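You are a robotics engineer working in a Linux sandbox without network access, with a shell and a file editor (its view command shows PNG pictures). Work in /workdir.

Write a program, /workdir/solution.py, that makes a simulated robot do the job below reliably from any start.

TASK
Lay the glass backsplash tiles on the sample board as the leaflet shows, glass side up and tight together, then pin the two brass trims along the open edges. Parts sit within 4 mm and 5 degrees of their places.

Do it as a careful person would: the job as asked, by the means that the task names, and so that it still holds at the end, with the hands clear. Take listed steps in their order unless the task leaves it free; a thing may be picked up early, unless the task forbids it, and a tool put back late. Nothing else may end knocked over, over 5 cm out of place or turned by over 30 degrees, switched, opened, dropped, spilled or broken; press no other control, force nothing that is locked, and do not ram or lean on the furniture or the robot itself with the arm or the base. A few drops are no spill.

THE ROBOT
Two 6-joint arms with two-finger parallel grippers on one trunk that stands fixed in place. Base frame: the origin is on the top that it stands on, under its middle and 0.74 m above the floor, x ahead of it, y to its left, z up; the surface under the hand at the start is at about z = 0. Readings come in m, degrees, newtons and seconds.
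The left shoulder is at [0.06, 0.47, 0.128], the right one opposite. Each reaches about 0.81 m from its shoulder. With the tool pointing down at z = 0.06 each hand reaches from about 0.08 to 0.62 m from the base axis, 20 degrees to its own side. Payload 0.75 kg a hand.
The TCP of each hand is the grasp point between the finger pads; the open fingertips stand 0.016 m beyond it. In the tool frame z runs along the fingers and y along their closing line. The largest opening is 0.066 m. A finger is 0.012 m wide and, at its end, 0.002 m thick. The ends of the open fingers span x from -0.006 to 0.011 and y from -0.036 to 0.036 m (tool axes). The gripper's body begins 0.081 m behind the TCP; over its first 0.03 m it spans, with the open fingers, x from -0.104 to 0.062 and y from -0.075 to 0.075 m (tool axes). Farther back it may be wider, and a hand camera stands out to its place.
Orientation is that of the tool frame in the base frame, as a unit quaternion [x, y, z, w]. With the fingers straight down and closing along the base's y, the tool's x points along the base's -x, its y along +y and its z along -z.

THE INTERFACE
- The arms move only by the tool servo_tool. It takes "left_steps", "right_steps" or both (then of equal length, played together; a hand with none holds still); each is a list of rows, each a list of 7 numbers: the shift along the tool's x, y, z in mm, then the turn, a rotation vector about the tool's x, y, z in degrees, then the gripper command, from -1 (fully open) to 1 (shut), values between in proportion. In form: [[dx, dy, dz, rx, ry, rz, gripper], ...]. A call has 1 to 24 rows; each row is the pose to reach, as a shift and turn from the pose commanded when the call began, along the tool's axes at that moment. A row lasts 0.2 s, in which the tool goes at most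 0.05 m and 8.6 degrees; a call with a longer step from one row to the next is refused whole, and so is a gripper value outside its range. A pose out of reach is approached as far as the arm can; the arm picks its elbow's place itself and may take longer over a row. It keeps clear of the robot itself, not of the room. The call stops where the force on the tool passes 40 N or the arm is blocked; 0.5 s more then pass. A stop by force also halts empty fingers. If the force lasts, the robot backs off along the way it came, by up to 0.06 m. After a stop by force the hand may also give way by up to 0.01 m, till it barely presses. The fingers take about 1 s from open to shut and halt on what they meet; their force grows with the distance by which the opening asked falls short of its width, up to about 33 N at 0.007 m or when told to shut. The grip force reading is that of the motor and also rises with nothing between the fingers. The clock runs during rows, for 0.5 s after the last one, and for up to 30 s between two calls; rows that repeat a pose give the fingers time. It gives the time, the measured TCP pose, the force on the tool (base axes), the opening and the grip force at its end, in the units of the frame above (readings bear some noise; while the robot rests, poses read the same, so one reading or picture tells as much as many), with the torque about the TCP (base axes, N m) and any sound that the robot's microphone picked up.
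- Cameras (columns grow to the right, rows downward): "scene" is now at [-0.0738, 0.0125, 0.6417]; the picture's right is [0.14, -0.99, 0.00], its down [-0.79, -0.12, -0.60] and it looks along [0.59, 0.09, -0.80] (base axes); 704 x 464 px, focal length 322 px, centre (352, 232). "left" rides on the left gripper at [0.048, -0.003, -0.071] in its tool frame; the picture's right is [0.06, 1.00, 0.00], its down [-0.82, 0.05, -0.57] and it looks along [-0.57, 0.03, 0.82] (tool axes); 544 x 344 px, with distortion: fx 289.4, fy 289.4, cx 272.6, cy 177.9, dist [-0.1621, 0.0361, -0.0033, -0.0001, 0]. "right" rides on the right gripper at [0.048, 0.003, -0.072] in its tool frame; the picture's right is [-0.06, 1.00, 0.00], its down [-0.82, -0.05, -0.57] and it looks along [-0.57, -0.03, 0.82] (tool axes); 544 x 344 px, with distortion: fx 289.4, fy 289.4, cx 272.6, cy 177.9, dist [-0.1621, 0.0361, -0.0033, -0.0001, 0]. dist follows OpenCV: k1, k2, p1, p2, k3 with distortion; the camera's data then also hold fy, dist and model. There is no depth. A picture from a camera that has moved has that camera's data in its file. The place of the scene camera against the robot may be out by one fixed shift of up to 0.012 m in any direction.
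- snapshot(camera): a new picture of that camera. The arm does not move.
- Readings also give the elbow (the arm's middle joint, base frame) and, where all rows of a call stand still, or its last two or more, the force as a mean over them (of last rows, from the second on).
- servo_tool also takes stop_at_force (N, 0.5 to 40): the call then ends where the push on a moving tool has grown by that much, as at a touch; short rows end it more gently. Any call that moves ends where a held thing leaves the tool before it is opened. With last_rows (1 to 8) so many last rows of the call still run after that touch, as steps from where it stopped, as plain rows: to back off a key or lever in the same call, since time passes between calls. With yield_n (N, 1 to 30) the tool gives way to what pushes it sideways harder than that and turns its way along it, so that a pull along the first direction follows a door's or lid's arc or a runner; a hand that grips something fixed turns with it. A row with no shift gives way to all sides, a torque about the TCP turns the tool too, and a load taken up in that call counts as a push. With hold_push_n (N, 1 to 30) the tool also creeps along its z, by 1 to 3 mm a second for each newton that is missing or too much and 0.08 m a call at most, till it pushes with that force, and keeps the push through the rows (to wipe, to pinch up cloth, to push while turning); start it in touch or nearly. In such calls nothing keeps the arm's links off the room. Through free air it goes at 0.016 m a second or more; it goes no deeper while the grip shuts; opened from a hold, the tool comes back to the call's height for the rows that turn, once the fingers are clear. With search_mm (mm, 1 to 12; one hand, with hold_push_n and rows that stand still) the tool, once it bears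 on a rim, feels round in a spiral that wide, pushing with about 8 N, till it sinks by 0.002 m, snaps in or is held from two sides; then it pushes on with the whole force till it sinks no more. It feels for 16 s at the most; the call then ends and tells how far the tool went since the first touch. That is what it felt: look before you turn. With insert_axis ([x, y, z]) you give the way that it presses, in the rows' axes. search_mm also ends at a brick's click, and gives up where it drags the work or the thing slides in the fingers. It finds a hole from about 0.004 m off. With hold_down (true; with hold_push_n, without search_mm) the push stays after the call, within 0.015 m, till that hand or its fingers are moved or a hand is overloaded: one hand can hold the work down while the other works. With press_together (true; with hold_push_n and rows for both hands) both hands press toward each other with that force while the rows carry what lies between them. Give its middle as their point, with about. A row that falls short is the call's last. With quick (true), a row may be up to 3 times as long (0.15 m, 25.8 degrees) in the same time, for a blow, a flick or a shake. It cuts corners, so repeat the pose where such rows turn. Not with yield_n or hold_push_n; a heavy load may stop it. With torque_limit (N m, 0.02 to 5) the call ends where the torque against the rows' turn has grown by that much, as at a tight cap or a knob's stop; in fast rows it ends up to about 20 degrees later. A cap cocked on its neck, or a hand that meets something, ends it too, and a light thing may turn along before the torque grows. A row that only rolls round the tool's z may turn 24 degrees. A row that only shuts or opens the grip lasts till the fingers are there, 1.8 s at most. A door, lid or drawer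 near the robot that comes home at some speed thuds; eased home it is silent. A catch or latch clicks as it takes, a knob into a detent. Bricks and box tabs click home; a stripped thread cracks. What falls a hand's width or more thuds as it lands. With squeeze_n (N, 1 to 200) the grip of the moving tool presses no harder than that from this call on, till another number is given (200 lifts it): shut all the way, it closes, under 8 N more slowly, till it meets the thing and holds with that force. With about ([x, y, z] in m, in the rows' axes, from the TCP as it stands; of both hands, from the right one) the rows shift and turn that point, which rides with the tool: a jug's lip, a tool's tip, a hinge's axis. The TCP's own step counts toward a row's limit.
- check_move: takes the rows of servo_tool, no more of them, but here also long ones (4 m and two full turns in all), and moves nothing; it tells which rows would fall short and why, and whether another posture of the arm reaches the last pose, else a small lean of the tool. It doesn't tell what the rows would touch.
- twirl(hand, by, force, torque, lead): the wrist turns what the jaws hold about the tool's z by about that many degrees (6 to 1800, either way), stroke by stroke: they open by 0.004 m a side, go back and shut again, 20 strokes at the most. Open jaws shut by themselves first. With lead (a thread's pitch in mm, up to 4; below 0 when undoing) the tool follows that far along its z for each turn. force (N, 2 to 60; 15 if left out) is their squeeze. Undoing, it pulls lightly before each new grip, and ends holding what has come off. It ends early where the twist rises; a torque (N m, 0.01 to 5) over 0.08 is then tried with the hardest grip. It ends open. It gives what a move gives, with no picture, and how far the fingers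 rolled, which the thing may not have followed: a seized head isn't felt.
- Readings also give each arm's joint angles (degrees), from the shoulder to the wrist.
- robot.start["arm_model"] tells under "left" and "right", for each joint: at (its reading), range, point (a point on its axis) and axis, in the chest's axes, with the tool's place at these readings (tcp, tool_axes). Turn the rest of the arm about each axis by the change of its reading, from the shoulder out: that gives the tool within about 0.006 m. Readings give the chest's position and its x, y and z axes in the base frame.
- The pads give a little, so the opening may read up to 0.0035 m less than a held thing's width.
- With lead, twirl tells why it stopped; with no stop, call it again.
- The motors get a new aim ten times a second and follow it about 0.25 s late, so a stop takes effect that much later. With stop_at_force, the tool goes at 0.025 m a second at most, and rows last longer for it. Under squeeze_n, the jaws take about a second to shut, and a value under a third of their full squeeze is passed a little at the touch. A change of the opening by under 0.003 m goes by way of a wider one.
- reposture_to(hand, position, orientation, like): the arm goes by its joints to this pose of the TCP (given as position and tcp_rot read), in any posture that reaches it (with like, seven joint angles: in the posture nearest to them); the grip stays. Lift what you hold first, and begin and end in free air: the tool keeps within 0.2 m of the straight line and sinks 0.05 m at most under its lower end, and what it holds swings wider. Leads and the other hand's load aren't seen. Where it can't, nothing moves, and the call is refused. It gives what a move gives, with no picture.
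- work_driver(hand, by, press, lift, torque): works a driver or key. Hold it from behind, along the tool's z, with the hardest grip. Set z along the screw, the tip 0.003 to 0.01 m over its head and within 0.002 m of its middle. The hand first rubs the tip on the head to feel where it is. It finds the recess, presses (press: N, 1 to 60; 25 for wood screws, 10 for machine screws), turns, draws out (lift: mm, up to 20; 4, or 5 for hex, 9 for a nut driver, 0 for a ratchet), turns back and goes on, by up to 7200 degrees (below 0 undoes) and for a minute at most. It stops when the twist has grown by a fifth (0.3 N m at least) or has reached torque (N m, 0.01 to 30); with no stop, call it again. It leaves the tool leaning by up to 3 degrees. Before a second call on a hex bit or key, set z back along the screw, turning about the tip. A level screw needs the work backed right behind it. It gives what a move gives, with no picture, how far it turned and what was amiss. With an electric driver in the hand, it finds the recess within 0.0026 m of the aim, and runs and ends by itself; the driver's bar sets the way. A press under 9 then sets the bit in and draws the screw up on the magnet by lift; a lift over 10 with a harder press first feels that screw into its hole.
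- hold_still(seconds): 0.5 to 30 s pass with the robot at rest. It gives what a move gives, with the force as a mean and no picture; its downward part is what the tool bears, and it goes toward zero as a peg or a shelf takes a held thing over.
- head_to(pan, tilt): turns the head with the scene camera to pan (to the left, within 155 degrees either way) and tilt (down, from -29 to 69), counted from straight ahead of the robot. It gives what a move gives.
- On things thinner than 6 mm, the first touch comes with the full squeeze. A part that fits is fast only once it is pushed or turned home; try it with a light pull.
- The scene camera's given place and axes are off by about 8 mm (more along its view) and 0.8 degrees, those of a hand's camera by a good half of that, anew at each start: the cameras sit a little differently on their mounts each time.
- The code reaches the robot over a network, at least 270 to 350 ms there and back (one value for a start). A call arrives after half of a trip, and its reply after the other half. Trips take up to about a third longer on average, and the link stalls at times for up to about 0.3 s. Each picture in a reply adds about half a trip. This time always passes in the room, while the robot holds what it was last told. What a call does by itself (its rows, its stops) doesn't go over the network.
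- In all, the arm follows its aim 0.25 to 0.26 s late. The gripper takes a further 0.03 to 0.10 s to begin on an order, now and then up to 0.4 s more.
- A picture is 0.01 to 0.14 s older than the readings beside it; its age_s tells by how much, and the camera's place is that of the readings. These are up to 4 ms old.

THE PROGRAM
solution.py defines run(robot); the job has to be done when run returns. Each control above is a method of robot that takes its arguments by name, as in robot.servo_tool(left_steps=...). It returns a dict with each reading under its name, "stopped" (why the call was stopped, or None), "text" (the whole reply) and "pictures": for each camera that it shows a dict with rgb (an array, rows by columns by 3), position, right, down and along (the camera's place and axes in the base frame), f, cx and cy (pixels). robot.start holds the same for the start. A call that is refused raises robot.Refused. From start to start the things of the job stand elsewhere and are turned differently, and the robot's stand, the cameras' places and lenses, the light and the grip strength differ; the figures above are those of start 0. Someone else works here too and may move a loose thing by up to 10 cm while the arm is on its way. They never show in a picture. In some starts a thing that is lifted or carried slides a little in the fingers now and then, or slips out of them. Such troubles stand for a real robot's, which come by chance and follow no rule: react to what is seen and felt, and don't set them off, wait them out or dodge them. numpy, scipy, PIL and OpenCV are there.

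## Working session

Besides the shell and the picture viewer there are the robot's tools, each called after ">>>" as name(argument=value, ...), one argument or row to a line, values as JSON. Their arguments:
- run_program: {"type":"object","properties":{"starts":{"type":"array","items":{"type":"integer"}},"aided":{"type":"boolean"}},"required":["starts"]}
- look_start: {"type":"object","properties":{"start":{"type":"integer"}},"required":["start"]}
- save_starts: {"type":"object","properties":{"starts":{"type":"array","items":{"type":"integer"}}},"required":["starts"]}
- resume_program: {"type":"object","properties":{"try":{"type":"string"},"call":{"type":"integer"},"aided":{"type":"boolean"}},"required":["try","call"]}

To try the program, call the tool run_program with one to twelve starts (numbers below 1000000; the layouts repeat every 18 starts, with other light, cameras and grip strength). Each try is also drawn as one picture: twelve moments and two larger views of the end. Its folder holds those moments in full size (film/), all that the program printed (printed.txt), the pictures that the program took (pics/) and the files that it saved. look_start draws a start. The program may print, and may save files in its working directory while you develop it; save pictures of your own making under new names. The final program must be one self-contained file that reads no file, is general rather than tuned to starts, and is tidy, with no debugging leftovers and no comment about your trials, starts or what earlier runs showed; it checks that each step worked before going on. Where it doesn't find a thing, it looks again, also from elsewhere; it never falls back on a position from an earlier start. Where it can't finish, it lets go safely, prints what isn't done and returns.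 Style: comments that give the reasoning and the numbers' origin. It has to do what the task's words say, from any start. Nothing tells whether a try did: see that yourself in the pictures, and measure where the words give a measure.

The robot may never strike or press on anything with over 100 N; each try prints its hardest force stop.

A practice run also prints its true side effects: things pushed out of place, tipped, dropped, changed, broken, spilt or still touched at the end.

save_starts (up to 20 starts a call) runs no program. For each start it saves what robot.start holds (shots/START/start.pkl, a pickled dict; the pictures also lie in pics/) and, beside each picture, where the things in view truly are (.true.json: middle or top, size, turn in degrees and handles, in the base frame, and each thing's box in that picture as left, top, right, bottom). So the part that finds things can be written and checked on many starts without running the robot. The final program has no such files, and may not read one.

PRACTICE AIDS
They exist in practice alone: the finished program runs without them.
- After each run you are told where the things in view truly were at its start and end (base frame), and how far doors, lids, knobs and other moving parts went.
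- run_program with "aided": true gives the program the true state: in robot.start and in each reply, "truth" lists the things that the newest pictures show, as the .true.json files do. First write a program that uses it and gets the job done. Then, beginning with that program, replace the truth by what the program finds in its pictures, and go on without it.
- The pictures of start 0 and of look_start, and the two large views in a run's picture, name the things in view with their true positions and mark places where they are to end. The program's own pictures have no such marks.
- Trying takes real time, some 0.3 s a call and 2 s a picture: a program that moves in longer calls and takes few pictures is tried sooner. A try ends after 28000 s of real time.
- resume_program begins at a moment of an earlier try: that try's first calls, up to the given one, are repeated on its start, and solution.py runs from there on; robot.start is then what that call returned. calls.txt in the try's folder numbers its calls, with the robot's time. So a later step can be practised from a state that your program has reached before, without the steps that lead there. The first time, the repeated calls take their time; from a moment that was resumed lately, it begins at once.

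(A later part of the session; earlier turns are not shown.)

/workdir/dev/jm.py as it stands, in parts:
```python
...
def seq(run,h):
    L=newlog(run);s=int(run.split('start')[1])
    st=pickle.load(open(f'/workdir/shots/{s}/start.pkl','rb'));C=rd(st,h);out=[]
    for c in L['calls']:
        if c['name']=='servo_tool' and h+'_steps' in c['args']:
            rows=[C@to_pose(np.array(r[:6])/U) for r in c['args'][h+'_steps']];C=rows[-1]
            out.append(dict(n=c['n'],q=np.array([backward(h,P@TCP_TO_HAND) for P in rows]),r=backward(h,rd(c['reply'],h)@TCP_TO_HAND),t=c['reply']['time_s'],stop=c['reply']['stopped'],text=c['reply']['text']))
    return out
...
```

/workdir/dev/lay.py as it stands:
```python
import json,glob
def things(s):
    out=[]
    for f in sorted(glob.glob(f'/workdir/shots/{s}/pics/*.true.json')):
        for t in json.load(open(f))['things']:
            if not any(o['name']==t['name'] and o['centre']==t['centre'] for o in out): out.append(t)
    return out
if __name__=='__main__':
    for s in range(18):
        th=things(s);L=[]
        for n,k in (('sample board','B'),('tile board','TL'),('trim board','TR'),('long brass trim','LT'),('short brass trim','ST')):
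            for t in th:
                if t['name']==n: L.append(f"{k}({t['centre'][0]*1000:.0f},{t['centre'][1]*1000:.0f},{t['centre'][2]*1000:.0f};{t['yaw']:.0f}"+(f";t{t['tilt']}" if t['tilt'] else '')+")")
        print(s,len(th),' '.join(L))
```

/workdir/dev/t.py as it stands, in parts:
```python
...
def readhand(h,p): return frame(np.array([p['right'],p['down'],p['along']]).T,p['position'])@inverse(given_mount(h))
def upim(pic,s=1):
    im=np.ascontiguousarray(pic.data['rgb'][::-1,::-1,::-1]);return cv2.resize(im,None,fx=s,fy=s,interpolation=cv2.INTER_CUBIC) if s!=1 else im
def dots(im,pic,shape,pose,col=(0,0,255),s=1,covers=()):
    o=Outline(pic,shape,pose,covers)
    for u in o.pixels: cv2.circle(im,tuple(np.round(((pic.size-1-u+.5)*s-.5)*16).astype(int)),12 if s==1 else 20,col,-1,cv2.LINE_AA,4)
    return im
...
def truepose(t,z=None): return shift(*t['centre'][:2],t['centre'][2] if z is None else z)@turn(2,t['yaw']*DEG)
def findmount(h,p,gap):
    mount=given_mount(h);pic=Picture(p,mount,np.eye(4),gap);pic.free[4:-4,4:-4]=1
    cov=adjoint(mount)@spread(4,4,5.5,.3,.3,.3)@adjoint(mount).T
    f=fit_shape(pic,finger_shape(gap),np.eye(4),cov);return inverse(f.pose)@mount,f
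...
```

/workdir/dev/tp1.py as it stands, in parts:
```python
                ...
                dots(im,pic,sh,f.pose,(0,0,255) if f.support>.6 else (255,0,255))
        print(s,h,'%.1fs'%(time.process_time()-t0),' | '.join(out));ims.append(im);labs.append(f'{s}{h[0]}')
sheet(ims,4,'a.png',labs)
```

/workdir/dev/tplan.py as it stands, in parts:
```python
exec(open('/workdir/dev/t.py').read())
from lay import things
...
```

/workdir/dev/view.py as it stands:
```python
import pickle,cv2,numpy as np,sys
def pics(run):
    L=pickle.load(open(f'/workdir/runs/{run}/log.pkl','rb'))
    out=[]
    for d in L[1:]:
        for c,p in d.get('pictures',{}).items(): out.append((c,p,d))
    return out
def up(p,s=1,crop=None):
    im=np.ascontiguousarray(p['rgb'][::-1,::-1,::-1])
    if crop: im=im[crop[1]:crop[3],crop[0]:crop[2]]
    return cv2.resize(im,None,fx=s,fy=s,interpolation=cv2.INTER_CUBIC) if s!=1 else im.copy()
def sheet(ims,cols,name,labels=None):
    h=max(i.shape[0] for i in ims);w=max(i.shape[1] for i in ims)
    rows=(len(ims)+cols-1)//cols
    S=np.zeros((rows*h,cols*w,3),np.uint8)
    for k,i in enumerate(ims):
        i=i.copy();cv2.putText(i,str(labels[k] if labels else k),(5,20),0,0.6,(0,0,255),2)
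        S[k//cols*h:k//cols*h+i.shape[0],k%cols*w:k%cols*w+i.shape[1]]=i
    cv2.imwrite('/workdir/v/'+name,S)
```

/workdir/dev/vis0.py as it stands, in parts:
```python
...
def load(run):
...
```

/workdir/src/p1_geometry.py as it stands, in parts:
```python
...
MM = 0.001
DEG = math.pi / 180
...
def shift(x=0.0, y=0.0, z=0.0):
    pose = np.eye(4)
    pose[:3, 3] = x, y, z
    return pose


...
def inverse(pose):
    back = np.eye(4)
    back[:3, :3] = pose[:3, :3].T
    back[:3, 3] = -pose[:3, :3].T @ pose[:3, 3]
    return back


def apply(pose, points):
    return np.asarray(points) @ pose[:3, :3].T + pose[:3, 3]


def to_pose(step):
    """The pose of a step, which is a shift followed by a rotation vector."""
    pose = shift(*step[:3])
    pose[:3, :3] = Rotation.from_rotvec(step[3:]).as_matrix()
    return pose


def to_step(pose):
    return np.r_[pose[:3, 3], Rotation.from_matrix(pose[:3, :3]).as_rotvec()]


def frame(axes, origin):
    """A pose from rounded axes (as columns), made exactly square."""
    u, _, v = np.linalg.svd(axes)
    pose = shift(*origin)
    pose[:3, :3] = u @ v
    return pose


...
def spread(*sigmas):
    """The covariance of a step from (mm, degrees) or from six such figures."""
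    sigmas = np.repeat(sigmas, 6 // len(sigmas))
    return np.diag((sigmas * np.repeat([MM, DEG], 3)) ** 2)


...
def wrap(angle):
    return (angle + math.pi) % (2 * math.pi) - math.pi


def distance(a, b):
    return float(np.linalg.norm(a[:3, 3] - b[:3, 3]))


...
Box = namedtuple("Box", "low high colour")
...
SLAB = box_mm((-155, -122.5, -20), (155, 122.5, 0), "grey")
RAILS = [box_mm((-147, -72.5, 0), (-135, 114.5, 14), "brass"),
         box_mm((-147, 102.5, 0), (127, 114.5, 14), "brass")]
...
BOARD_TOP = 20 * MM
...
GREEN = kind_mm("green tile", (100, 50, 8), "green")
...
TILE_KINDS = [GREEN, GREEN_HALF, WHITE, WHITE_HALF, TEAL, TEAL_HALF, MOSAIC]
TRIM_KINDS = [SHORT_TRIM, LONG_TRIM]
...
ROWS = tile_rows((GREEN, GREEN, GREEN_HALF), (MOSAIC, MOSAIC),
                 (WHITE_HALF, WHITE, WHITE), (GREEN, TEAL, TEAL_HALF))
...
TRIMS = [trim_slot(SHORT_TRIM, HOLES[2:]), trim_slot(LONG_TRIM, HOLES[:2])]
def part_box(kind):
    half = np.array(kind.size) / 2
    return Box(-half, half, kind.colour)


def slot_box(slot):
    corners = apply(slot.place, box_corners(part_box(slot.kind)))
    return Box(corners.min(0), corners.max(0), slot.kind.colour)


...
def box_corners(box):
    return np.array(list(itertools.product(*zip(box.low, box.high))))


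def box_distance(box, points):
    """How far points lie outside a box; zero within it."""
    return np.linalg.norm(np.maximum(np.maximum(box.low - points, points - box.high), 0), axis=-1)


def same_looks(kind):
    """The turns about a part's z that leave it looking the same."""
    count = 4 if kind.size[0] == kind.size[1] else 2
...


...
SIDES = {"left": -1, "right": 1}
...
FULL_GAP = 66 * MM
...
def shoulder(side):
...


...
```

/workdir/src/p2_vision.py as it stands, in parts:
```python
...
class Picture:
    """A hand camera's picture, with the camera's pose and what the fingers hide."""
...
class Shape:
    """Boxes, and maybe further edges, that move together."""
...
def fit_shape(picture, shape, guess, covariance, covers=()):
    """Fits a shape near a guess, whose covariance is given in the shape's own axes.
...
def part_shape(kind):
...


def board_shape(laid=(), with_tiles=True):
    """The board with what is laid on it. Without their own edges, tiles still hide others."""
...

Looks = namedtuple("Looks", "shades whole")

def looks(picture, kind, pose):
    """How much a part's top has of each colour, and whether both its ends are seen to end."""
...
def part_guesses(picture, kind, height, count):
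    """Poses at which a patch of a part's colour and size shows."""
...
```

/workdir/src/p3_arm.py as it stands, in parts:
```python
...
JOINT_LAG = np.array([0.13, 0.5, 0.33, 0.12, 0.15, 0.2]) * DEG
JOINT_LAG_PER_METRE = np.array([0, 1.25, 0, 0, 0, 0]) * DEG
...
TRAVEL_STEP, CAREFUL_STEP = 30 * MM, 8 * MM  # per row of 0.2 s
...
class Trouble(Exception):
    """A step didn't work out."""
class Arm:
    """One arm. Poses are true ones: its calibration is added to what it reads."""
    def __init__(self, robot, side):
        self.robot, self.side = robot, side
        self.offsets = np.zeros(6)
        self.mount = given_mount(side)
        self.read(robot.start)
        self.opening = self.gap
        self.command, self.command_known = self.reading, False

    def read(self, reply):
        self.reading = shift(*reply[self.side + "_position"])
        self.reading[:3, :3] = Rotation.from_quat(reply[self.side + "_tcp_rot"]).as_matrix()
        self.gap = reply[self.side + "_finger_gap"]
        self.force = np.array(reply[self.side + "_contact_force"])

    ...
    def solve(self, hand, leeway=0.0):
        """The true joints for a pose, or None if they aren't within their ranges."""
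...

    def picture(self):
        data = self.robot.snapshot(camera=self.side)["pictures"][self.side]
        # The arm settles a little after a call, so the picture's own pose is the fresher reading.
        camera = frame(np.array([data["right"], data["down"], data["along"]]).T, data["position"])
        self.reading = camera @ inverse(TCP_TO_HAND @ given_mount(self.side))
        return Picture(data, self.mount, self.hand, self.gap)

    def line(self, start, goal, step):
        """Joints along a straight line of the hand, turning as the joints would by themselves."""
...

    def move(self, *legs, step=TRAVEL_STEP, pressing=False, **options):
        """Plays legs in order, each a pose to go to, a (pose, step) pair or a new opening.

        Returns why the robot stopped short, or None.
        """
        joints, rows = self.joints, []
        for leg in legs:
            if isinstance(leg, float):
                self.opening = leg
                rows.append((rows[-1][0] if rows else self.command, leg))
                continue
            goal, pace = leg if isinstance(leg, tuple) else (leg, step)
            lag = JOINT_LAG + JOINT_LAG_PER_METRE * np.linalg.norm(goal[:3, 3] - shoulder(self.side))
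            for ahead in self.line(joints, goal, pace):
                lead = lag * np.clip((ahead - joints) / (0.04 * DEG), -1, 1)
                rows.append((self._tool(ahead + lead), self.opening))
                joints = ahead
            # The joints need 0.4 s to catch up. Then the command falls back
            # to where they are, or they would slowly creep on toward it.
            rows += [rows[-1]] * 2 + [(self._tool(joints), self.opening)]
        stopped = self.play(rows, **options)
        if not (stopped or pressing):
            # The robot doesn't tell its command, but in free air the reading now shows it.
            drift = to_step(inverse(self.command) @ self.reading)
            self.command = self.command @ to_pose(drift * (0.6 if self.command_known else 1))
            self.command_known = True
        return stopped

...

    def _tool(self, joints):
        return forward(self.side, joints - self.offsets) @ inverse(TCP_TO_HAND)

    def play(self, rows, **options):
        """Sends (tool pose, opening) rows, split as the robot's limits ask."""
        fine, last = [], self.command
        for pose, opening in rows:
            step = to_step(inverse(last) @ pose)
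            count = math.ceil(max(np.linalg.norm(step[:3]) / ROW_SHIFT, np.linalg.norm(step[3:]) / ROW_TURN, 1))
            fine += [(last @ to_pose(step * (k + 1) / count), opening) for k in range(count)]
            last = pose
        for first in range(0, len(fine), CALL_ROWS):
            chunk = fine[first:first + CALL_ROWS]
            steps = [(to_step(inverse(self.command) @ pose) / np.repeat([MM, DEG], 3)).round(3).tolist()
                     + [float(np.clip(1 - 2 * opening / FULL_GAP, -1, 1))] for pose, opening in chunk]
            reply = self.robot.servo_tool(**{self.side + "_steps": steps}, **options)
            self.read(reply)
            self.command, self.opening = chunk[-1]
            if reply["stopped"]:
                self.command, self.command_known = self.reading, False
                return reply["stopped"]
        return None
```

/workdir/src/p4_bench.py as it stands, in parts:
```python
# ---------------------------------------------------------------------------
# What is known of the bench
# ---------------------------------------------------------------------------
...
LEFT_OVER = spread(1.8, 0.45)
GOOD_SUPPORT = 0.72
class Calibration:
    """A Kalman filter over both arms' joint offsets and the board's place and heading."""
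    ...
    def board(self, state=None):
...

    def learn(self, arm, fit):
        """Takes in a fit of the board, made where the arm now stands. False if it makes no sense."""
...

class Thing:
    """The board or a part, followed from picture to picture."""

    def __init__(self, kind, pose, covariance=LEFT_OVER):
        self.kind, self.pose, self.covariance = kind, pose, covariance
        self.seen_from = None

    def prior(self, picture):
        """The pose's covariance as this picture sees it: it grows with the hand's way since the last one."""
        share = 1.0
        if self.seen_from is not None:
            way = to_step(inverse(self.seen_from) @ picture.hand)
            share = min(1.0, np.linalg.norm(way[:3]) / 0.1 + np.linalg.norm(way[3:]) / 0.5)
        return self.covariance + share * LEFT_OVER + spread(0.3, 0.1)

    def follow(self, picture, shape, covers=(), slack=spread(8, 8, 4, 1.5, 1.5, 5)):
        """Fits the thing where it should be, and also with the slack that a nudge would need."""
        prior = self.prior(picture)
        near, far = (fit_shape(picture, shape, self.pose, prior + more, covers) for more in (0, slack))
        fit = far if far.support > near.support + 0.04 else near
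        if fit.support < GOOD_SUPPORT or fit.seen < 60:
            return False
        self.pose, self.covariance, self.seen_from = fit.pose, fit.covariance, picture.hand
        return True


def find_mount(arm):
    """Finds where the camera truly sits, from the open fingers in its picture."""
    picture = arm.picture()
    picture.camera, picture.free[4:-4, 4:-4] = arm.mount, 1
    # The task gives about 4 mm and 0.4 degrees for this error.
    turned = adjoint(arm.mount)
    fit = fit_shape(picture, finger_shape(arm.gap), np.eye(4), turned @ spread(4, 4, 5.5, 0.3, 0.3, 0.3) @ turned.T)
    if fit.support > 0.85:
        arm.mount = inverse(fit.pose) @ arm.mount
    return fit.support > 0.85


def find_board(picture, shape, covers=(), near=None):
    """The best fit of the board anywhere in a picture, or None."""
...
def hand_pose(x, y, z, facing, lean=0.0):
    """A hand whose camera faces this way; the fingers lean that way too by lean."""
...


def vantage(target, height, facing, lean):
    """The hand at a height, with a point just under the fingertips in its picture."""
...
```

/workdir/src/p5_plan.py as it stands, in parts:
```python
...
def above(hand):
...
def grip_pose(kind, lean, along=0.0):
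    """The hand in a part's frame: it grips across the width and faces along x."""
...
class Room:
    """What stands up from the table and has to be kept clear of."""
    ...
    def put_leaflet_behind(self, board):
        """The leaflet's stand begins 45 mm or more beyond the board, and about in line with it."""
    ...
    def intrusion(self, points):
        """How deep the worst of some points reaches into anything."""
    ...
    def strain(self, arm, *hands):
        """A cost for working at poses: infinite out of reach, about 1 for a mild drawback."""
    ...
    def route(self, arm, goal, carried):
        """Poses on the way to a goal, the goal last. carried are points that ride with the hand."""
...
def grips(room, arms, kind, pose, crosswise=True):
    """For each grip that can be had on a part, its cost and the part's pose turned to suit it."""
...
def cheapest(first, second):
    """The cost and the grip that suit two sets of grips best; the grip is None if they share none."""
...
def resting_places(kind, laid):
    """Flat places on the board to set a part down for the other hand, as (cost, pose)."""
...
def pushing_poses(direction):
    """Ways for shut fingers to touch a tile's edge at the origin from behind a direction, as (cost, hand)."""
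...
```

```bash
cd /workdir && python3 - <<'E'
p='src/p3_arm.py';s=open(p).read()
old=s[s.index("    def move(self"):s.index("    def _tool")]
new='''    def move(self, *legs, pressing=False):
        """Plays legs in order, each a pose to travel to, a (pose, step) pair or a new opening."""
        legs = [(leg, TRAVEL_STEP) if isinstance(leg, np.ndarray) else leg for leg in legs]
        joints, rows = self.joints, []
        for leg, following in zip(legs, legs[1:] + [None]):
            if not isinstance(leg, tuple):
                self.opening = leg
                rows.append((rows[-1][0] if rows else self.command, leg))
                continue
            goal, step = leg
            lag = JOINT_LAG + JOINT_LAG_PER_METRE * np.linalg.norm(goal[:3, 3] - shoulder(self.side))
            for ahead in self.line(joints, goal, step):
                lead = lag * np.clip((ahead - joints) / (0.04 * DEG), -1, 1)
                rows.append((self._tool(ahead + lead), self.opening))
                joints = ahead
            if not isinstance(following, tuple) or following[1] < step:
                # The joints need 0.4 s to catch up. Then the command falls back
                # to where they are, or they would slowly creep on toward it.
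                rows += [rows[-1]] * 2 + [(self._tool(joints), self.opening)]
        stopped = self.play(rows)
        if stopped:
            raise Trouble(f"the {self.side} arm {stopped}")
        if not pressing:
            # The robot doesn't tell its command, but in free air the reading now shows it.
            drift = to_step(inverse(self.command) @ self.reading)
            self.command = self.command @ to_pose(drift * (0.6 if self.command_known else 1))
            self.command_known = True

    def reach(self, goal, within):
        """Corrects what a move has left of its error. A degree counts as 1.7 mm."""
        for _ in range(3):
            if np.linalg.norm(to_step(inverse(self.hand) @ goal) * np.repeat([1, 0.1], 3)) > within:
                self.move(goal)

    @property
    def holding(self):
        """The pads give, so the gap reads up to 3.5 mm less than what they hold."""
        return self.load is not None and -5 * MM < self.gap - self.load.width < 2.5 * MM

'''
s=s.replace(old,new)
s=s.replace('''        self.command, self.command_known = self.reading, False

    def read''','''        self.command, self.command_known = self.reading, False
        self.load = None

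    def read''')
s=s.replace('''        """Sends (tool pose, opening) rows, split as the robot's limits ask."""''','''        """Sends (tool pose, opening) rows, split as the robot's limits ask. Returns why it stopped short, or None."""''')
s=s.replace('''            reply = self.robot.servo_tool(**{self.side + "_steps": steps}, **options)
''','''            try:
                reply = self.robot.servo_tool(**{self.side + "_steps": steps}, **options)
            except self.robot.Refused as refusal:
                return f"was refused a move: {refusal}"
''')
open(p,'w').write(s)

p='src/p4_bench.py';s=open(p).read()
s=s.replace("# What is known of the bench","# Where things are")
old=s[s.index("class Thing"):s.index("def find_mount")]
new='''def refit(picture, shape, guess, prior, slack, covers=()):
    """Fits a shape where it should be, and also with the slack that a nudge would need. None if neither fits."""
    near, far = (fit_shape(picture, shape, guess, prior + more, covers) for more in (0, slack))
    fit = far if far.support > near.support + 0.05 else near
    return fit if fit.support > GOOD_SUPPORT and fit.seen > 60 else None


class Thing:
    """The board or a loose part, followed from picture to picture."""

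    def __init__(self, pose, covariance, seen_from=None):
        self.pose, self.covariance, self.seen_from = pose, covariance, seen_from

    def follow(self, picture, shape, slack, covers=()):
        # The hand's hidden error changes with its way since the last picture.
        way = np.ones(6) if self.seen_from is None else to_step(inverse(self.seen_from) @ picture.hand)
        share = min(1.0, np.linalg.norm(way[:3]) / 0.1 + np.linalg.norm(way[3:]) / 0.5)
        fit = refit(picture, shape, self.pose, self.covariance + share * LEFT_OVER + spread(0.3, 0.1), slack, covers)
        if fit:
            self.pose, self.covariance, self.seen_from = fit.pose, fit.covariance, picture.hand
        return fit is not None


class Part(Thing):
    """A loose part. Its colour is voted on by all pictures of it."""

    def __init__(self, kind, pose, covariance, seen_from=None, rank=(True, 1.0)):
        super().__init__(pose, covariance, seen_from)
        self.kind, self.rank = kind, rank
        self.votes = {}
        self.pins_known = kind in TILE_KINDS

    def vote(self, shades):
        for colour, shade in shades.items():
            self.votes[colour] = self.votes.get(colour, 0) + shade
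        self.kind = max((kind for kind in TILE_KINDS + TRIM_KINDS if kind.size == self.kind.size),
                        key=lambda kind: self.votes[kind.colour])

    def overlaps(self, other):
        return any(box_distance(part_box(a.kind), (inverse(a.pose) @ b.pose)[:3, 3] * (1, 1, 0)) < 6 * MM
                   and abs(a.pose[2, 3] - b.pose[2, 3]) < 0.03 for a, b in ((self, other), (other, self)))


class Load:
    """A part in the fingers. hold is its pose in the hand's frame."""

    def __init__(self, part, hand):
        self.part, self.kind = part, part.kind
        # Shutting puts the part midway between the pads and square to them.
        hold = inverse(hand) @ part.pose
        across = int(np.abs(hold[1, :3]).argmax())
        self.width = self.kind.size[across]
        normal = hold[:3, across] * np.sign(hold[1, across])
        self.hold = to_pose(np.r_[0, 0, 0, np.cross(normal, (0, 1, 0))]) @ hold
        self.hold[1, 3] = 0

    def follow(self, picture):
        """Between the pads it can only slide and swing in their plane."""
        into_part = np.kron(np.eye(2), self.hold[:3, :3].T)
        prior, slack = (into_part @ covariance @ into_part.T
                        for covariance in (spread(1.5, 0.6, 1.2, 0.6, 1.2, 0.5), spread(6, 0.5, 4, 1, 6, 0.5)))
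        fit = refit(picture, part_shape(self.kind), picture.hand @ self.hold, prior, slack)
        if fit:
            self.hold = inverse(picture.hand) @ fit.pose
        return fit is not None


def sighted_parts(picture, kind, count):
    """Fits of the parts of one kind that a picture shows, with their looks."""
    # The usual height of a part's middle. If it lies lower, it is farther along the line of sight.
    for guess in part_guesses(picture, kind, 24 * MM, count):
        ray = (inverse(guess) @ picture.camera)[:3, 3]
        prior = spread(6, 6, 4, 3, 3, 5)
        prior[:3, :3] += np.outer(ray, ray) * (12 * MM / ray[2]) ** 2
        if kind in TRIM_KINDS:
            prior[0, 0] += (12 * MM) ** 2
        fit = fit_shape(picture, part_shape(kind), guess, prior)
        seen = looks(picture, kind, fit.pose)
        if fit.support > 0.8 and fit.seen > 120 and -8 * MM < fit.pose[2, 3] < 55 * MM and max(seen.shades.values()) > 0.2:
            yield fit, seen


'''
s=s.replace(old,new);open(p,'w').write(s)
E
git mv 2>/dev/null; mv src/p4_bench.py src/p4_things.py
cat > src/p6_bench.py <<'E'
# ---------------------------------------------------------------------------
# Getting about the bench and looking at it
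# ---------------------------------------------------------------------------

BOARD_SLACK, PART_SLACK = spread(4, 4, 3, 1, 1, 2), spread(8, 8, 4, 2, 2, 5)
# Views of the board from well spread postures show all six joint offsets:
# facing (from the line shoulder to board, degrees), lean (degrees), height.
CALIBRATION_VIEWS = [(0, -15, 0.2), (60, 0, 0.14), (110, -15, 0.13), (0, 25, 0.1), (-50, 0, 0.14), (-90, -15, 0.15)]
# Points that each hand looks at in a search, y counted to its own side; the trays' usual places first.
SEARCH_POINTS = [[(0.3, 0.3), (0.44, 0.3), (0.44, 0.46), (0.3, 0.46)],
                 [(0.3, 0.58), (0.46, 0.6), (0.56, 0.46), (0.52, 0.24), (0.38, 0.16), (0.22, 0.2), (0.16, 0.06)],
                 [(0.2, 0.36), (0.37, 0.38), (0.37, 0.53), (0.5, 0.38), (0.5, 0.14), (0.3, 0.1), (0.16, 0.15)]]


class Bench:
    """The arms, and what is known of the things before them."""

    def __init__(self, robot):
        self.arms = [Arm(robot, side) for side in SIDES]
        self.room = Room()
        self.board = None
        self.laid, self.loose = [], []
        self.parked = set()

    # Moving

    def go(self, arm, goal, *further, alone=True):
        """Travels to a pose over the parts, once the other arm is out of the way."""
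        for other in self.arms:
            if alone and other is not arm and other.side not in self.parked:
                self.park(other)
        self.parked.discard(arm.side)
        if arm.hand[2, 3] < LOWEST_HOVER - 10 * MM:
            arm.move((shift(z=LOWEST_HOVER - arm.hand[2, 3]) @ arm.hand, CAREFUL_STEP))
        carried = np.zeros((0, 3))
        if arm.load:
            carried = apply(arm.load.hold, box_corners(part_box(arm.load.kind)))
        arm.move(*self.room.route(arm, goal, carried), *further)
        if arm.load and not arm.holding:
            raise Trouble(f"the {arm.load.kind.name} slipped out of the {arm.side} hand")

    def park(self, arm):
        self.go(arm, hand_pose(0.29, -0.47 * SIDES[arm.side], 0.15, 0), alone=False)
        self.parked.add(arm.side)

    def effort(self, arm, hand):
        """A cost for getting an arm to a pose, on the scale of Room.strain."""
        joints = arm.solve(hand)
        if joints is None:
            return math.inf
        return np.abs(joints - arm.joints).max() / (70 * DEG) + (arm.side in self.parked) * 1.5

    # Looking

    def views(self, target, height, facings=np.arange(0, 360, 30) * DEG, leans=(-15, 0, 15, 28)):
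        """Vantages on a point as (arm, hand): the handiest first, then from other sides."""
        options = []
        for arm, facing, lean in itertools.product(self.arms, facings, leans):
            hand = vantage(target, height, facing, lean * DEG)
            cost = self.room.strain(arm, hand) + self.effort(arm, hand) + (lean / 30) ** 2 + 3 * bool(arm.load)
            if cost < 15:
                options.append((cost, facing, arm, hand))
        used = []
        for _, facing, arm, hand in sorted(options, key=lambda option: option[0]):
            if all(abs(wrap(facing - other)) > 50 * DEG for other in used):
                used.append(facing)
                yield arm, hand

    def look(self, arm, hand):
        if not arm.load:
            arm.opening = FULL_GAP
        self.go(arm, hand)
        return arm.picture()

    def covers(self, picture=None, arm=None):
        """The loose parts, and the one in the hand, as things that may hide others."""
        covers = [(part_box(part.kind), part.pose) for part in self.loose]
        if arm and arm.load:
            covers.append((part_box(arm.load.kind), picture.hand @ arm.load.hold))
        return covers

    def follow_board(self, arm, picture):
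        return self.board.follow(picture, board_shape(self.laid), BOARD_SLACK, self.covers(picture, arm))

    def locate_board(self):
        """Finds the board anew, for it lies loose and may have been moved."""
        middle = np.array([0.33, 0.06, BOARD_TOP]) if self.board is None else self.board.pose[:3, 3]
        for aside in ((0, 0), (-0.09, 0), (0, -0.1), (0, 0.1)):
            for arm, hand in itertools.islice(self.views(middle + (*aside, 0), 0.17), 3):
                picture = self.look(arm, hand)
                fit = find_board(picture, board_shape(self.laid), self.covers(picture, arm), self.board and self.board.pose)
                if fit:
                    if self.board is None or apply(fit.pose, box_corners(SLAB))[:, 0].max() > self.room.leaflet[0]:
                        self.room.put_leaflet_behind(fit.pose)
                    self.board = Thing(fit.pose, fit.covariance, picture.hand)
                    return
        raise Trouble("the sample board wasn't found")

    def calibrate(self):
        """Finds the cameras' mounts, the board and the joints' offsets."""
        for arm in self.arms:
            arm.opening = FULL_GAP
            self.park(arm)
            for facing in (40, -40, 90):
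                if find_mount(arm):
                    break
                self.go(arm, hand_pose(*arm.hand[:3, 3], facing * DEG), alone=False)
        self.locate_board()
        calibration = Calibration()
        for arm in self.arms:
            learned = 0
            for count, (facing, lean, height) in enumerate(CALIBRATION_VIEWS * 2):
                if count >= len(CALIBRATION_VIEWS) and learned >= 5:
                    break
                middle = self.board.pose[:3, 3]
                out = (middle - shoulder(arm.side)) * (1, 1, 0)
                facing = math.atan2(out[1], out[0]) - SIDES[arm.side] * facing * DEG
                # If the board's middle is out of reach, a nearer part of it will do.
                hands = (vantage(middle - back * out, height + 0.02 * (count >= len(CALIBRATION_VIEWS)), facing, lean * DEG)
                         for back in np.arange(0, 0.35, 0.02))
                hand = next((hand for hand in hands if self.room.strain(arm, hand) < 3.5), None)
                fit = None if hand is None else find_board(self.look(arm, hand), board_shape(), near=self.board.pose)
                if fit and calibration.learn(arm, fit):
                    learned += 1
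                    self.board = Thing(calibration.board(), LEFT_OVER)
                    for each, offsets in zip(self.arms, calibration.state[:12].reshape(2, 6)):
                        each.offsets = offsets.copy()
            if learned < 3:
                raise Trouble(f"the {arm.side} hand saw too little of the board to work by")

    def scan(self, picture):
        """Adds the parts in a picture to the loose ones."""
        fixed = RAILS + [slot_box(slot) for slot in self.laid]
        for kind in {slot.kind for slot in self.open_slots()}:
            voted = []
            for fit, seen in sighted_parts(picture, kind, 4 + sum(slot.kind.colour == kind.colour for slot in self.laid)):
                on_board = (inverse(self.board.pose) @ fit.pose)[:3, 3]
                if (any(box_distance(box, on_board) < (0.5 if kind in TILE_KINDS else 4) * MM for box in fixed)
                        or self.room.intrusion(fit.pose[None, :3, 3]) > 0.03):
                    continue
                part = Part(kind, fit.pose, fit.covariance, picture.hand, (seen.whole, fit.support * min(1, fit.seen / 250)))
                rivals = [other for other in self.loose if part.overlaps(other)]
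                best = max(rivals + [part], key=lambda each: each.rank)
                for twin in rivals:
                    if twin.kind.size == kind.size and twin is not best and best is part:
                        part.votes = twin.votes
                self.loose = [other for other in self.loose if other not in rivals] + [best]
                if best.kind.size == kind.size and best not in voted:
                    best.vote(seen.shades)
                    voted.append(best)

    def open_slots(self):
        return [slot for slot in sum(ROWS, []) + TRIMS if not any(slot is done for done in self.laid)]

    def stock(self, kind):
        """The loose parts of a kind; those seen only in part count while there are no others."""
        parts = [part for part in self.loose if part.kind == kind]
        return [part for part in parts if part.rank[0]] or parts

    def search(self, enough, rounds=SEARCH_POINTS):
        """Looks over the table till enough() holds."""
        for points, arm in itertools.product(rounds, self.arms):
            for x, y in points:
                if enough():
                    return
                target = np.array([x, -SIDES[arm.side] * y, 0.024])
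                out = target - shoulder(arm.side)
                hands = (vantage(target, 0.18, math.atan2(out[1], out[0]), lean * DEG) for lean in (-15, -5, 5, 15))
                hand = next((hand for hand in hands if self.room.strain(arm, hand) < 3.5), None)
                if hand is not None:
                    self.scan(self.look(arm, hand))

    def survey(self):
        kinds = [slot.kind for slot in self.open_slots()]
        self.search(lambda: all(sum(part.kind == kind and (part.rank[0] or kind in TRIM_KINDS) for part in self.loose)
                                >= kinds.count(kind) for kind in kinds), SEARCH_POINTS[:2])

    def look_for(self, kind, place):
        """Searches around the place where a part went missing."""
        self.loose = [part for part in self.loose if np.linalg.norm(part.pose[:2, 3] - place[:2]) > 0.02 or part.kind != kind]
        if np.linalg.norm(place[:2] - self.board.pose[:2, 3]) < 0.35:
            self.locate_board()
        for arm, hand in itertools.islice(self.views(np.r_[place[:2], 0.024], 0.17, leans=(-15, 0, 15)), 4):
            self.scan(self.look(arm, hand))
            if any(part.rank[0] and np.linalg.norm(part.pose[:2, 3] - place[:2]) < 0.15 for part in self.stock(kind)):
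                return


E
cat > src/p7_job.py <<'E'
# ---------------------------------------------------------------------------
# Handling parts
# ---------------------------------------------------------------------------

SLIDE_STEP = 3.5 * MM
FINGER_PLAY = 16 * MM  # how much wider than a part the fingers open to take it
RELAY_COST = 4.0


class Missing(Trouble):
    """A part isn't where it was taken to be."""

    def __init__(self, kind, place):
        super().__init__(f"the {kind.name} is no longer at {np.round(place, 3)}")
        self.kind, self.place = kind, place


class Handler(Bench):
    """Picks parts up and gets them into the hand that can reach their place."""

    def arm(self, side):
        return self.arms[list(SIDES).index(side)]

    def grips_at(self, slot):
        return grips(self.room, self.arms, slot.kind, self.board.pose @ slot.place, crosswise=False)

    def relay(self, slot, first):
        """The best place to set a part down for the other hand: cost, first grip and pose on the board."""
        last, best = self.grips_at(slot), (math.inf, None, None)
        for extra, place in resting_places(slot.kind, self.laid):
            middle = grips(self.room, self.arms, slot.kind, self.board.pose @ place)
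            cost, grip = cheapest(first, middle)
            cost += RELAY_COST + extra + cheapest(middle, last)[0]
            if cost < best[0]:
                best = cost, grip, inverse(self.board.pose) @ middle[grip][1]
        return best

    def fetch(self, slot):
        """Gets a part for a slot in hand. Returns the arm and the slot's place, turned to suit the grip."""
        for _ in range(6):
            self.search(lambda: self.stock(slot.kind))
            last = self.grips_at(slot)
            choices = [(part, grips(self.room, self.arms, slot.kind, part.pose)) for part in self.stock(slot.kind)]
            if not choices:
                raise Trouble(f"no {slot.kind.name} was found")
            plans = [(*cheapest(first, last), None, part, first) for part, first in choices]
            if min(plan[0] for plan in plans) > RELAY_COST + 2:
                plans += [(*self.relay(slot, first), part, first) for part, first in choices]
            cost, grip, resting, part, first = min(plans, key=lambda plan: plan[0])
            if cost == math.inf:
                self.loose.remove(part)
                raise Trouble(f"no hand can bring the {slot.kind.name} to its place")
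            arm, part.pose = self.arm(grip.side), first[grip][1]
            if self.pick(arm, part, grip_pose(slot.kind, grip.lean, grip.along)):
                if resting is None:
                    return arm, inverse(self.board.pose) @ last[grip][1]
                self.set_down(arm, resting)
        raise Trouble(f"the {slot.kind.name} didn't get into the right hand")

    def pick(self, arm, part, grip):
        """Takes a part up. False, with nothing touched, if a close look shows that it is of another kind."""
        kind, shape = part.kind, part_shape(part.kind)
        for _ in range(3):
            picture = self.look(arm, above(part.pose @ grip))
            if not part.follow(picture, shape, PART_SLACK):
                raise Missing(kind, part.pose[:3, 3])
            if distance(arm.hand, above(part.pose @ grip)) < 12 * MM:
                break
        part.vote(looks(picture, kind, part.pose).shades)
        if part.kind != kind:
            return False
        width = float(np.abs(grip[:3, 1]) @ kind.size)
        arm.opening = max(width + FINGER_PLAY, 34 * MM)
        arm.move(shift(z=20 * MM) @ part.pose @ grip, (part.pose @ grip, CAREFUL_STEP))
        if not part.follow(arm.picture(), shape, spread(2, 1)):
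            raise Missing(kind, part.pose[:3, 3])
        arm.reach(part.pose @ grip, 1.8 * MM)
        hand = arm.hand
        arm.move(0.0, pressing=True)
        self.loose.remove(part)
        arm.load = Load(part, hand)
        if not arm.holding:
            raise Trouble(f"the fingers shut to {arm.gap / MM:.0f} mm on the {kind.name}")
        arm.move((above(hand), CAREFUL_STEP))
        return True

    def hover(self, arm, place):
        """Brings the held part over a place on the board, and sees how the two lie to each other."""
        for _ in range(3):
            picture = self.look(arm, above(self.board.pose @ place @ inverse(arm.load.hold)))
            arm.load.follow(picture)
            if self.follow_board(arm, picture):
                return
            before = self.board.pose
            self.locate_board()
            # With the board unmoved, it was only this view that showed too little of it.
            if np.linalg.norm(apply(before, place[:3, 3]) - apply(self.board.pose, place[:3, 3])) < 6 * MM:
                return self.go(arm, above(self.board.pose @ place @ inverse(arm.load.hold)))
        raise Trouble("the board keeps moving")

    def lower(self, arm, place):
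        """Lowers the held part till it rests at a place on the board."""
        goal = self.board.pose @ shift(z=-1.5 * MM) @ place @ inverse(arm.load.hold)
        arm.move(shift(z=24 * MM) @ goal, (goal, CAREFUL_STEP), pressing=True)
        # The soft joints may have left it hanging.
        gap = arm.hand[2, 3] - goal[2, 3]
        if gap > 2 * MM:
            arm.move((shift(z=-1 * MM) @ goal, SLIDE_STEP), pressing=True)
        if not arm.holding:
            raise Trouble(f"the {arm.load.kind.name} slipped out of the {arm.side} hand")

    def let_go(self, arm, play):
        """Opens by play and rises. Returns the part, which is loose again."""
        part, hand = arm.load.part, arm.hand
        part.pose, part.covariance, part.seen_from = hand @ arm.load.hold, spread(1.5, 1), None
        opening, arm.load = arm.load.width + play, None
        self.loose.append(part)
        arm.move(opening, (above(hand), CAREFUL_STEP))
        return part

    def set_down(self, arm, place):
        self.hover(arm, place)
        self.lower(arm, place)
        self.let_go(arm, 12 * MM)


# ---------------------------------------------------------------------------
# Laying the tiles
# ---------------------------------------------------------------------------

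UP, LEFT = np.array([0.0, 1, 0]), np.array([-1.0, 0, 0])
# A tile is set down this far out from its place: clear of its neighbour for all
# the hand's error, and with room for a finger between it and the row above.
SET_DOWN_OFFSET = np.array([9, -14, 0]) * MM
# The arms are soft, so aiming this far into a stop presses with a few newtons.
OVERSHOOT = 4 * MM
TIGHT, NEAR_ENOUGH = 0.9 * MM, 3 * MM


class Tiler(Handler):

    def lay_tile(self, slot):
        arm, place = self.fetch(slot)
        self.hover(arm, shift(*SET_DOWN_OFFSET) @ place)
        self.lower(arm, shift(*SET_DOWN_OFFSET) @ place)
        against = shift(-OVERSHOOT, SET_DOWN_OFFSET[1], -0.7 * MM) @ place
        arm.move((self.board.pose @ against @ inverse(arm.load.hold), SLIDE_STEP), pressing=True)
        part = self.let_go(arm, 6 * MM)
        self.push(slot, UP, -SET_DOWN_OFFSET[1])
        self.loose.remove(part)
        self.laid.append(slot)

    def push(self, slot, direction, gap):
        """Pushes a tile that lies gap short of its place home with the shut fingertips."""
        edge = (slot.place[:3, 3] - direction * slot.kind.size / 2) * (1, 1, 0)

        def at(hand, back):
            return self.board.pose @ shift(*(edge - back * direction)) @ hand

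        start = gap + PUSH_RUN_UP
        cost, arm, hand = min(((extra + self.room.strain(arm, at(hand, 0), at(hand, -OVERSHOOT), above(at(hand, start)), above(at(hand, 0)))
                                + self.effort(arm, at(hand, start)), arm, hand)
                               for arm in self.arms for extra, hand in pushing_poses(direction)), key=lambda option: option[0])
        if cost == math.inf:
            raise Trouble(f"no hand reaches behind the {slot.kind.name}")
        if not self.follow_board(arm, self.look(arm, above(at(hand, start)))):
            self.locate_board()
            self.go(arm, above(at(hand, start)))
        arm.opening = 0.0
        arm.move(shift(z=20 * MM) @ at(hand, start), (at(hand, start), CAREFUL_STEP))
        arm.reach(at(hand, start), 3 * MM)
        arm.move((at(hand, -OVERSHOOT), SLIDE_STEP), pressing=True)
        arm.move((at(hand, 5 * MM), SLIDE_STEP), (above(at(hand, 5 * MM)), CAREFUL_STEP))

    def inspect(self, slot):
        """How a laid part lies to its place, as a step in the board's axes; None if it isn't seen there."""
        others = [other for other in self.laid if other is not slot]
        for attempt in range(2):
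            middle = apply(self.board.pose, slot.place[:3, 3])
            for arm, hand in itertools.islice(self.views(middle, 0.125), 2):
                picture = self.look(arm, hand)
                if self.board.follow(picture, board_shape(self.laid, with_tiles=False), BOARD_SLACK, self.covers()):
                    fit = refit(picture, laid_shape(slot, others), self.board.pose @ slot.place,
                                spread(2, 2, 0.3, 0.2, 0.2, 1), spread(6, 6, 3, 3, 4, 5))
                    if fit:
                        step = to_step(inverse(self.board.pose @ slot.place) @ fit.pose)
                        return np.kron(np.eye(2), slot.place[:3, :3]) @ step
            if attempt == 0:
                self.locate_board()
        return None

    def tighten(self, slot, directions):
        """Checks a laid tile, and pushes it again while it stands out against one of the directions."""
        for pushes in range(3):
            error = self.inspect(slot)
            if error is None or error[2] > 2.2 * MM or np.abs(error[3:]).max() > 12 * DEG:
                self.laid = [other for other in self.laid if other is not slot]
                raise Missing(slot.kind, apply(self.board.pose, slot.place[:3, 3]))
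            gap, direction = max(((-error[:3] @ direction, direction) for direction in directions), key=lambda option: option[0])
            if gap < TIGHT or pushes == 2:
                break
            self.push(slot, direction, gap)
        if gap > NEAR_ENOUGH:
            raise Trouble(f"the {slot.kind.name} stays {gap / MM:.0f} mm from its place")


E
cat > src/p9_run.py <<'E'
# ---------------------------------------------------------------------------
# The job
# ---------------------------------------------------------------------------

class Job(Tiler):

    def recover(self, trouble):
        """After a trouble: empties the hands safely and finds what went astray."""
        missing = [(trouble.kind, trouble.place)] if isinstance(trouble, Missing) else []
        for arm in self.arms:
            if arm.holding:
                places = [(extra + self.room.strain(arm, hand, above(hand)), place)
                          for extra, spot in resting_places(arm.load.kind, self.laid) for turned in same_looks(GREEN)
                          for place in [spot @ turned] for hand in [self.board.pose @ place @ inverse(arm.load.hold)]]
                self.set_down(arm, min(places, key=lambda option: option[0])[1])
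            elif arm.load:
                missing.append((arm.load.kind, arm.hand[:3, 3]))
                arm.move(arm.load.width + FINGER_PLAY)
                arm.load = None
        for kind, place in missing:
            self.look_for(kind, place)

    def insist(self, step, *arguments):
        """Tries a step till it works, five times at the most."""
        trouble = None
        for _ in range(5):
            try:
                if trouble:
                    self.recover(trouble)
                return step(*arguments)
            except Trouble as new:
                trouble = new
                print(f"Trouble: {trouble}")
        raise trouble

    def tile(self, slot, ends_row):
        if any(slot is other for other in self.open_slots()):
            self.lay_tile(slot)
        self.tighten(slot, [UP])
        if ends_row:
            self.push(slot, LEFT, NEAR_ENOUGH)
            self.tighten(slot, [UP, LEFT])

    def work(self):
        self.insist(self.calibrate)
        self.insist(self.survey)
        for row in ROWS:
            for slot in row:
                self.insist(self.tile, slot, slot is row[-1])


def run(robot):
    job = Job(robot)
    try:
        job.work()
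    except Trouble as trouble:
        print(f"Not done, because {trouble}:", ", ".join(slot.kind.name for slot in job.open_slots()))
    for arm in job.arms:
        job.park(arm)
E
python3 - <<'E'
p='/workdir/src/p2_vision.py';s=open(p).read()
s=s.replace('''Looks = namedtuple''','''def laid_shape(slot, others):
    """A laid part, less what its neighbours hide of it."""
    corners = [apply(inverse(slot.place), box_corners(box)) for box in RAILS + [slot_box(other) for other in others]]
    return Shape(part_shape(slot.kind).boxes, plain=[Box(each.min(0), each.max(0) - (0, 0, MM), None) for each in corners])


Looks = namedtuple''');open(p,'w').write(s)
E
cat > dev/tscan.py <<'E'
exec(open('/workdir/dev/t.py').read())
from lay import things
class FB(Bench):
    def __init__(s,B): s.room=Room();s.room.put_leaflet_behind(B);s.board=Thing(B,LEFT_OVER);s.laid=[];s.loose=[]
ims=[];labs=[]
for s in range(int(sys.argv[1]),int(sys.argv[2])):
    st=pickle.load(open(f'/workdir/shots/{s}/start.pkl','rb'));th=things(s);b=[t for t in th if t['name']=='sample board'][0]
    for h in SIDES:
        p=st['pictures'][h];gap=st[h+'_finger_gap'];m,_=findmount(h,p,gap)
        pic=Picture(p,m,readhand(h,p),gap);im=upim(pic);t0=time.process_time()
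        f=find_board(pic,board_shape());b_=FB(f.pose if f else truepose(b,.02));b_.scan(pic);out=[]
        for q in b_.loose:
            d=min([np.linalg.norm(q.pose[:2,3]-t['centre'][:2]) for t in th if t['name']==q.kind.name]+[9])
            out.append('%s %s%.2f d%.0f z%.0f'%(q.kind.name[:11],'W' if q.rank[0] else 'p',q.rank[1],d*1e3,q.pose[2,3]*1e3));dots(im,pic,part_shape(q.kind),q.pose)
        print(s,h[0],'%.1fs'%(time.process_time()-t0),' | '.join(out));ims.append(im);labs.append(f'{s}{h[0]}')
sheet(ims,4,'a.png',labs)
E
export OMP_NUM_THREADS=1; ./build.sh src/debug.py; python3 dev/tscan.py 0 18
```

```text
1679 solution.py
0 l 2.5s white half  W0.50 d5 z22 | long brass  W0.92 d560 z18 | white tile W0.87 d9 z18 | teal half t W0.41 d5 z33 | teal tile W0.85 d9 z15 | short brass p0.97 d541 z-4
0 r 2.7s white tile p0.77 d12 z19 | blue mosaic W0.88 d10 z12 | blue mosaic W0.81 d11 z13 | short brass p0.98 d17 z26
1 l 2.4s green tile W0.67 d11 z14 | green tile W1.00 d12 z17 | green half  W0.67 d14 z25 | teal half t W0.55 d16 z26 | short brass p0.95 d404 z5
1 r 1.7s 
2 l 2.7s white half  W0.80 d18 z21 | green tile p0.50 d12 z8 | white tile W0.98 d8 z6 | teal half t W0.54 d12 z-5 | short brass p0.80 d9000 z3
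2 r 2.5s blue mosaic W0.82 d8 z6 | blue mosaic W0.81 d9 z7
3 l 2.7s white half  W0.80 d17 z31 | green tile W0.52 d31 z31 | white tile p0.64 d21 z35
3 r 2.5s green tile W0.66 d16 z26 | blue mosaic W0.68 d21 z17
4 l 2.4s white half  W0.66 d27 z14 | green tile W0.80 d34 z11 | white tile W0.84 d27 z1 | short brass p0.89 d623 z10
4 r 2.8s white tile W0.96 d13 z23 | long brass  p0.98 d446 z-4
5 l 2.8s green tile W0.89 d10 z23 | green half  W0.72 d10 z26 | white tile p0.68 d11 z24
5 r 2.9s blue mosaic W0.96 d11 z1
6 l 2.8s white half  W0.77 d21 z25 | white half  W0.44 d104 z22 | green tile W0.47 d25 z17 | short brass p0.97 d526 z34
6 r 2.8s green tile W0.69 d15 z25 | blue mosaic W0.82 d23 z9 | short brass p0.67 d38 z35
7 l 2.8s teal tile W0.89 d9 z39
7 r 2.9s white tile p0.68 d19 z18 | blue mosaic W0.94 d14 z8 | blue mosaic W0.95 d16 z8 | short brass p0.93 d22 z28
8 l 2.9s green tile p0.69 d15 z14 | green half  W0.68 d18 z17 | short brass p0.93 d491 z9
8 r 3.1s white tile W0.98 d7 z25 | short brass p0.99 d362 z4
9 l 3.0s green half  W0.53 d123 z23 | green half  W0.72 d24 z21
9 r 2.9s white tile W0.92 d15 z27 | blue mosaic W0.87 d14 z21 | blue mosaic W0.89 d18 z9 | long brass  p0.95 d344 z13
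10 l 2.9s white half  W0.64 d46 z24 | short brass p0.82 d541 z20 | short brass W1.00 d636 z2
10 r 3.1s green tile W0.82 d18 z23 | white tile W0.83 d33 z30 | blue mosaic p0.73 d42 z2 | short brass p0.87 d38 z22
11 l 3.1s white half  W0.67 d7 z25 | green tile W0.61 d21 z13 | white tile p0.80 d15 z17
11 r 3.0s white half  p0.47 d564 z1 | blue mosaic W0.84 d17 z6 | blue mosaic W0.96 d19 z10 | short brass p0.80 d34 z27
12 l 3.2s white half  W0.55 d4 z28 | green tile W1.00 d14 z17 | green half  W0.66 d3 z28 | white tile p0.71 d9 z21
12 r 3.2s blue mosaic W0.89 d8 z8 | blue mosaic W0.88 d2 z14 | short brass p0.87 d9 z33
13 l 2.9s green tile p0.65 d40 z37 | green half  W0.83 d21 z36
13 r 3.2s white tile W0.69 d14 z21
14 l 3.2s white half  W0.77 d2 z21 | green half  W0.54 d7 z26 | white tile W0.95 d4 z18 | teal half t W0.48 d11 z5 | teal tile p0.57 d1 z27
14 r 3.3s white tile p0.79 d15 z15 | blue mosaic W0.87 d14 z20 | blue mosaic p0.83 d14 z29 | short brass p0.94 d14 z40
15 l 3.0s long brass  W0.94 d538 z38 | teal tile W0.70 d18 z13
15 r 3.5s blue mosaic W0.89 d9 z11 | blue mosaic W0.64 d10 z14
16 l 3.7s green tile W0.84 d11 z30 | green half  W0.69 d6 z32 | white tile p0.80 d7 z33
16 r 2.5s white tile p0.51 d17 z28
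17 l 2.9s white half  W0.79 d12 z18 | white tile W0.89 d16 z13 | teal half t W0.55 d24 z4 | teal half t p0.42 d244 z20
17 r 3.2s blue mosaic W0.81 d13 z4 | long brass  p0.89 d143 z24
```

```bash
cd /workdir && export OMP_NUM_THREADS=1; python3 - <<'E'
import cv2
im=cv2.imread('v/a.png');H,W=344,544
def cell(k): return im[k//4*H:k//4*H+H,k%4*W:k%4*W+W]
import sys;sys.path.insert(0,'dev')
from view import sheet
ks=[0,2,8,9,12,16,18,20,23,30,34,35]
sheet([cv2.resize(cell(k),None,fx=.8,fy=.8,interpolation=cv2.INTER_AREA) for k in ks],4,'b.png',['']*12)
E
```

```text
(no output)
```

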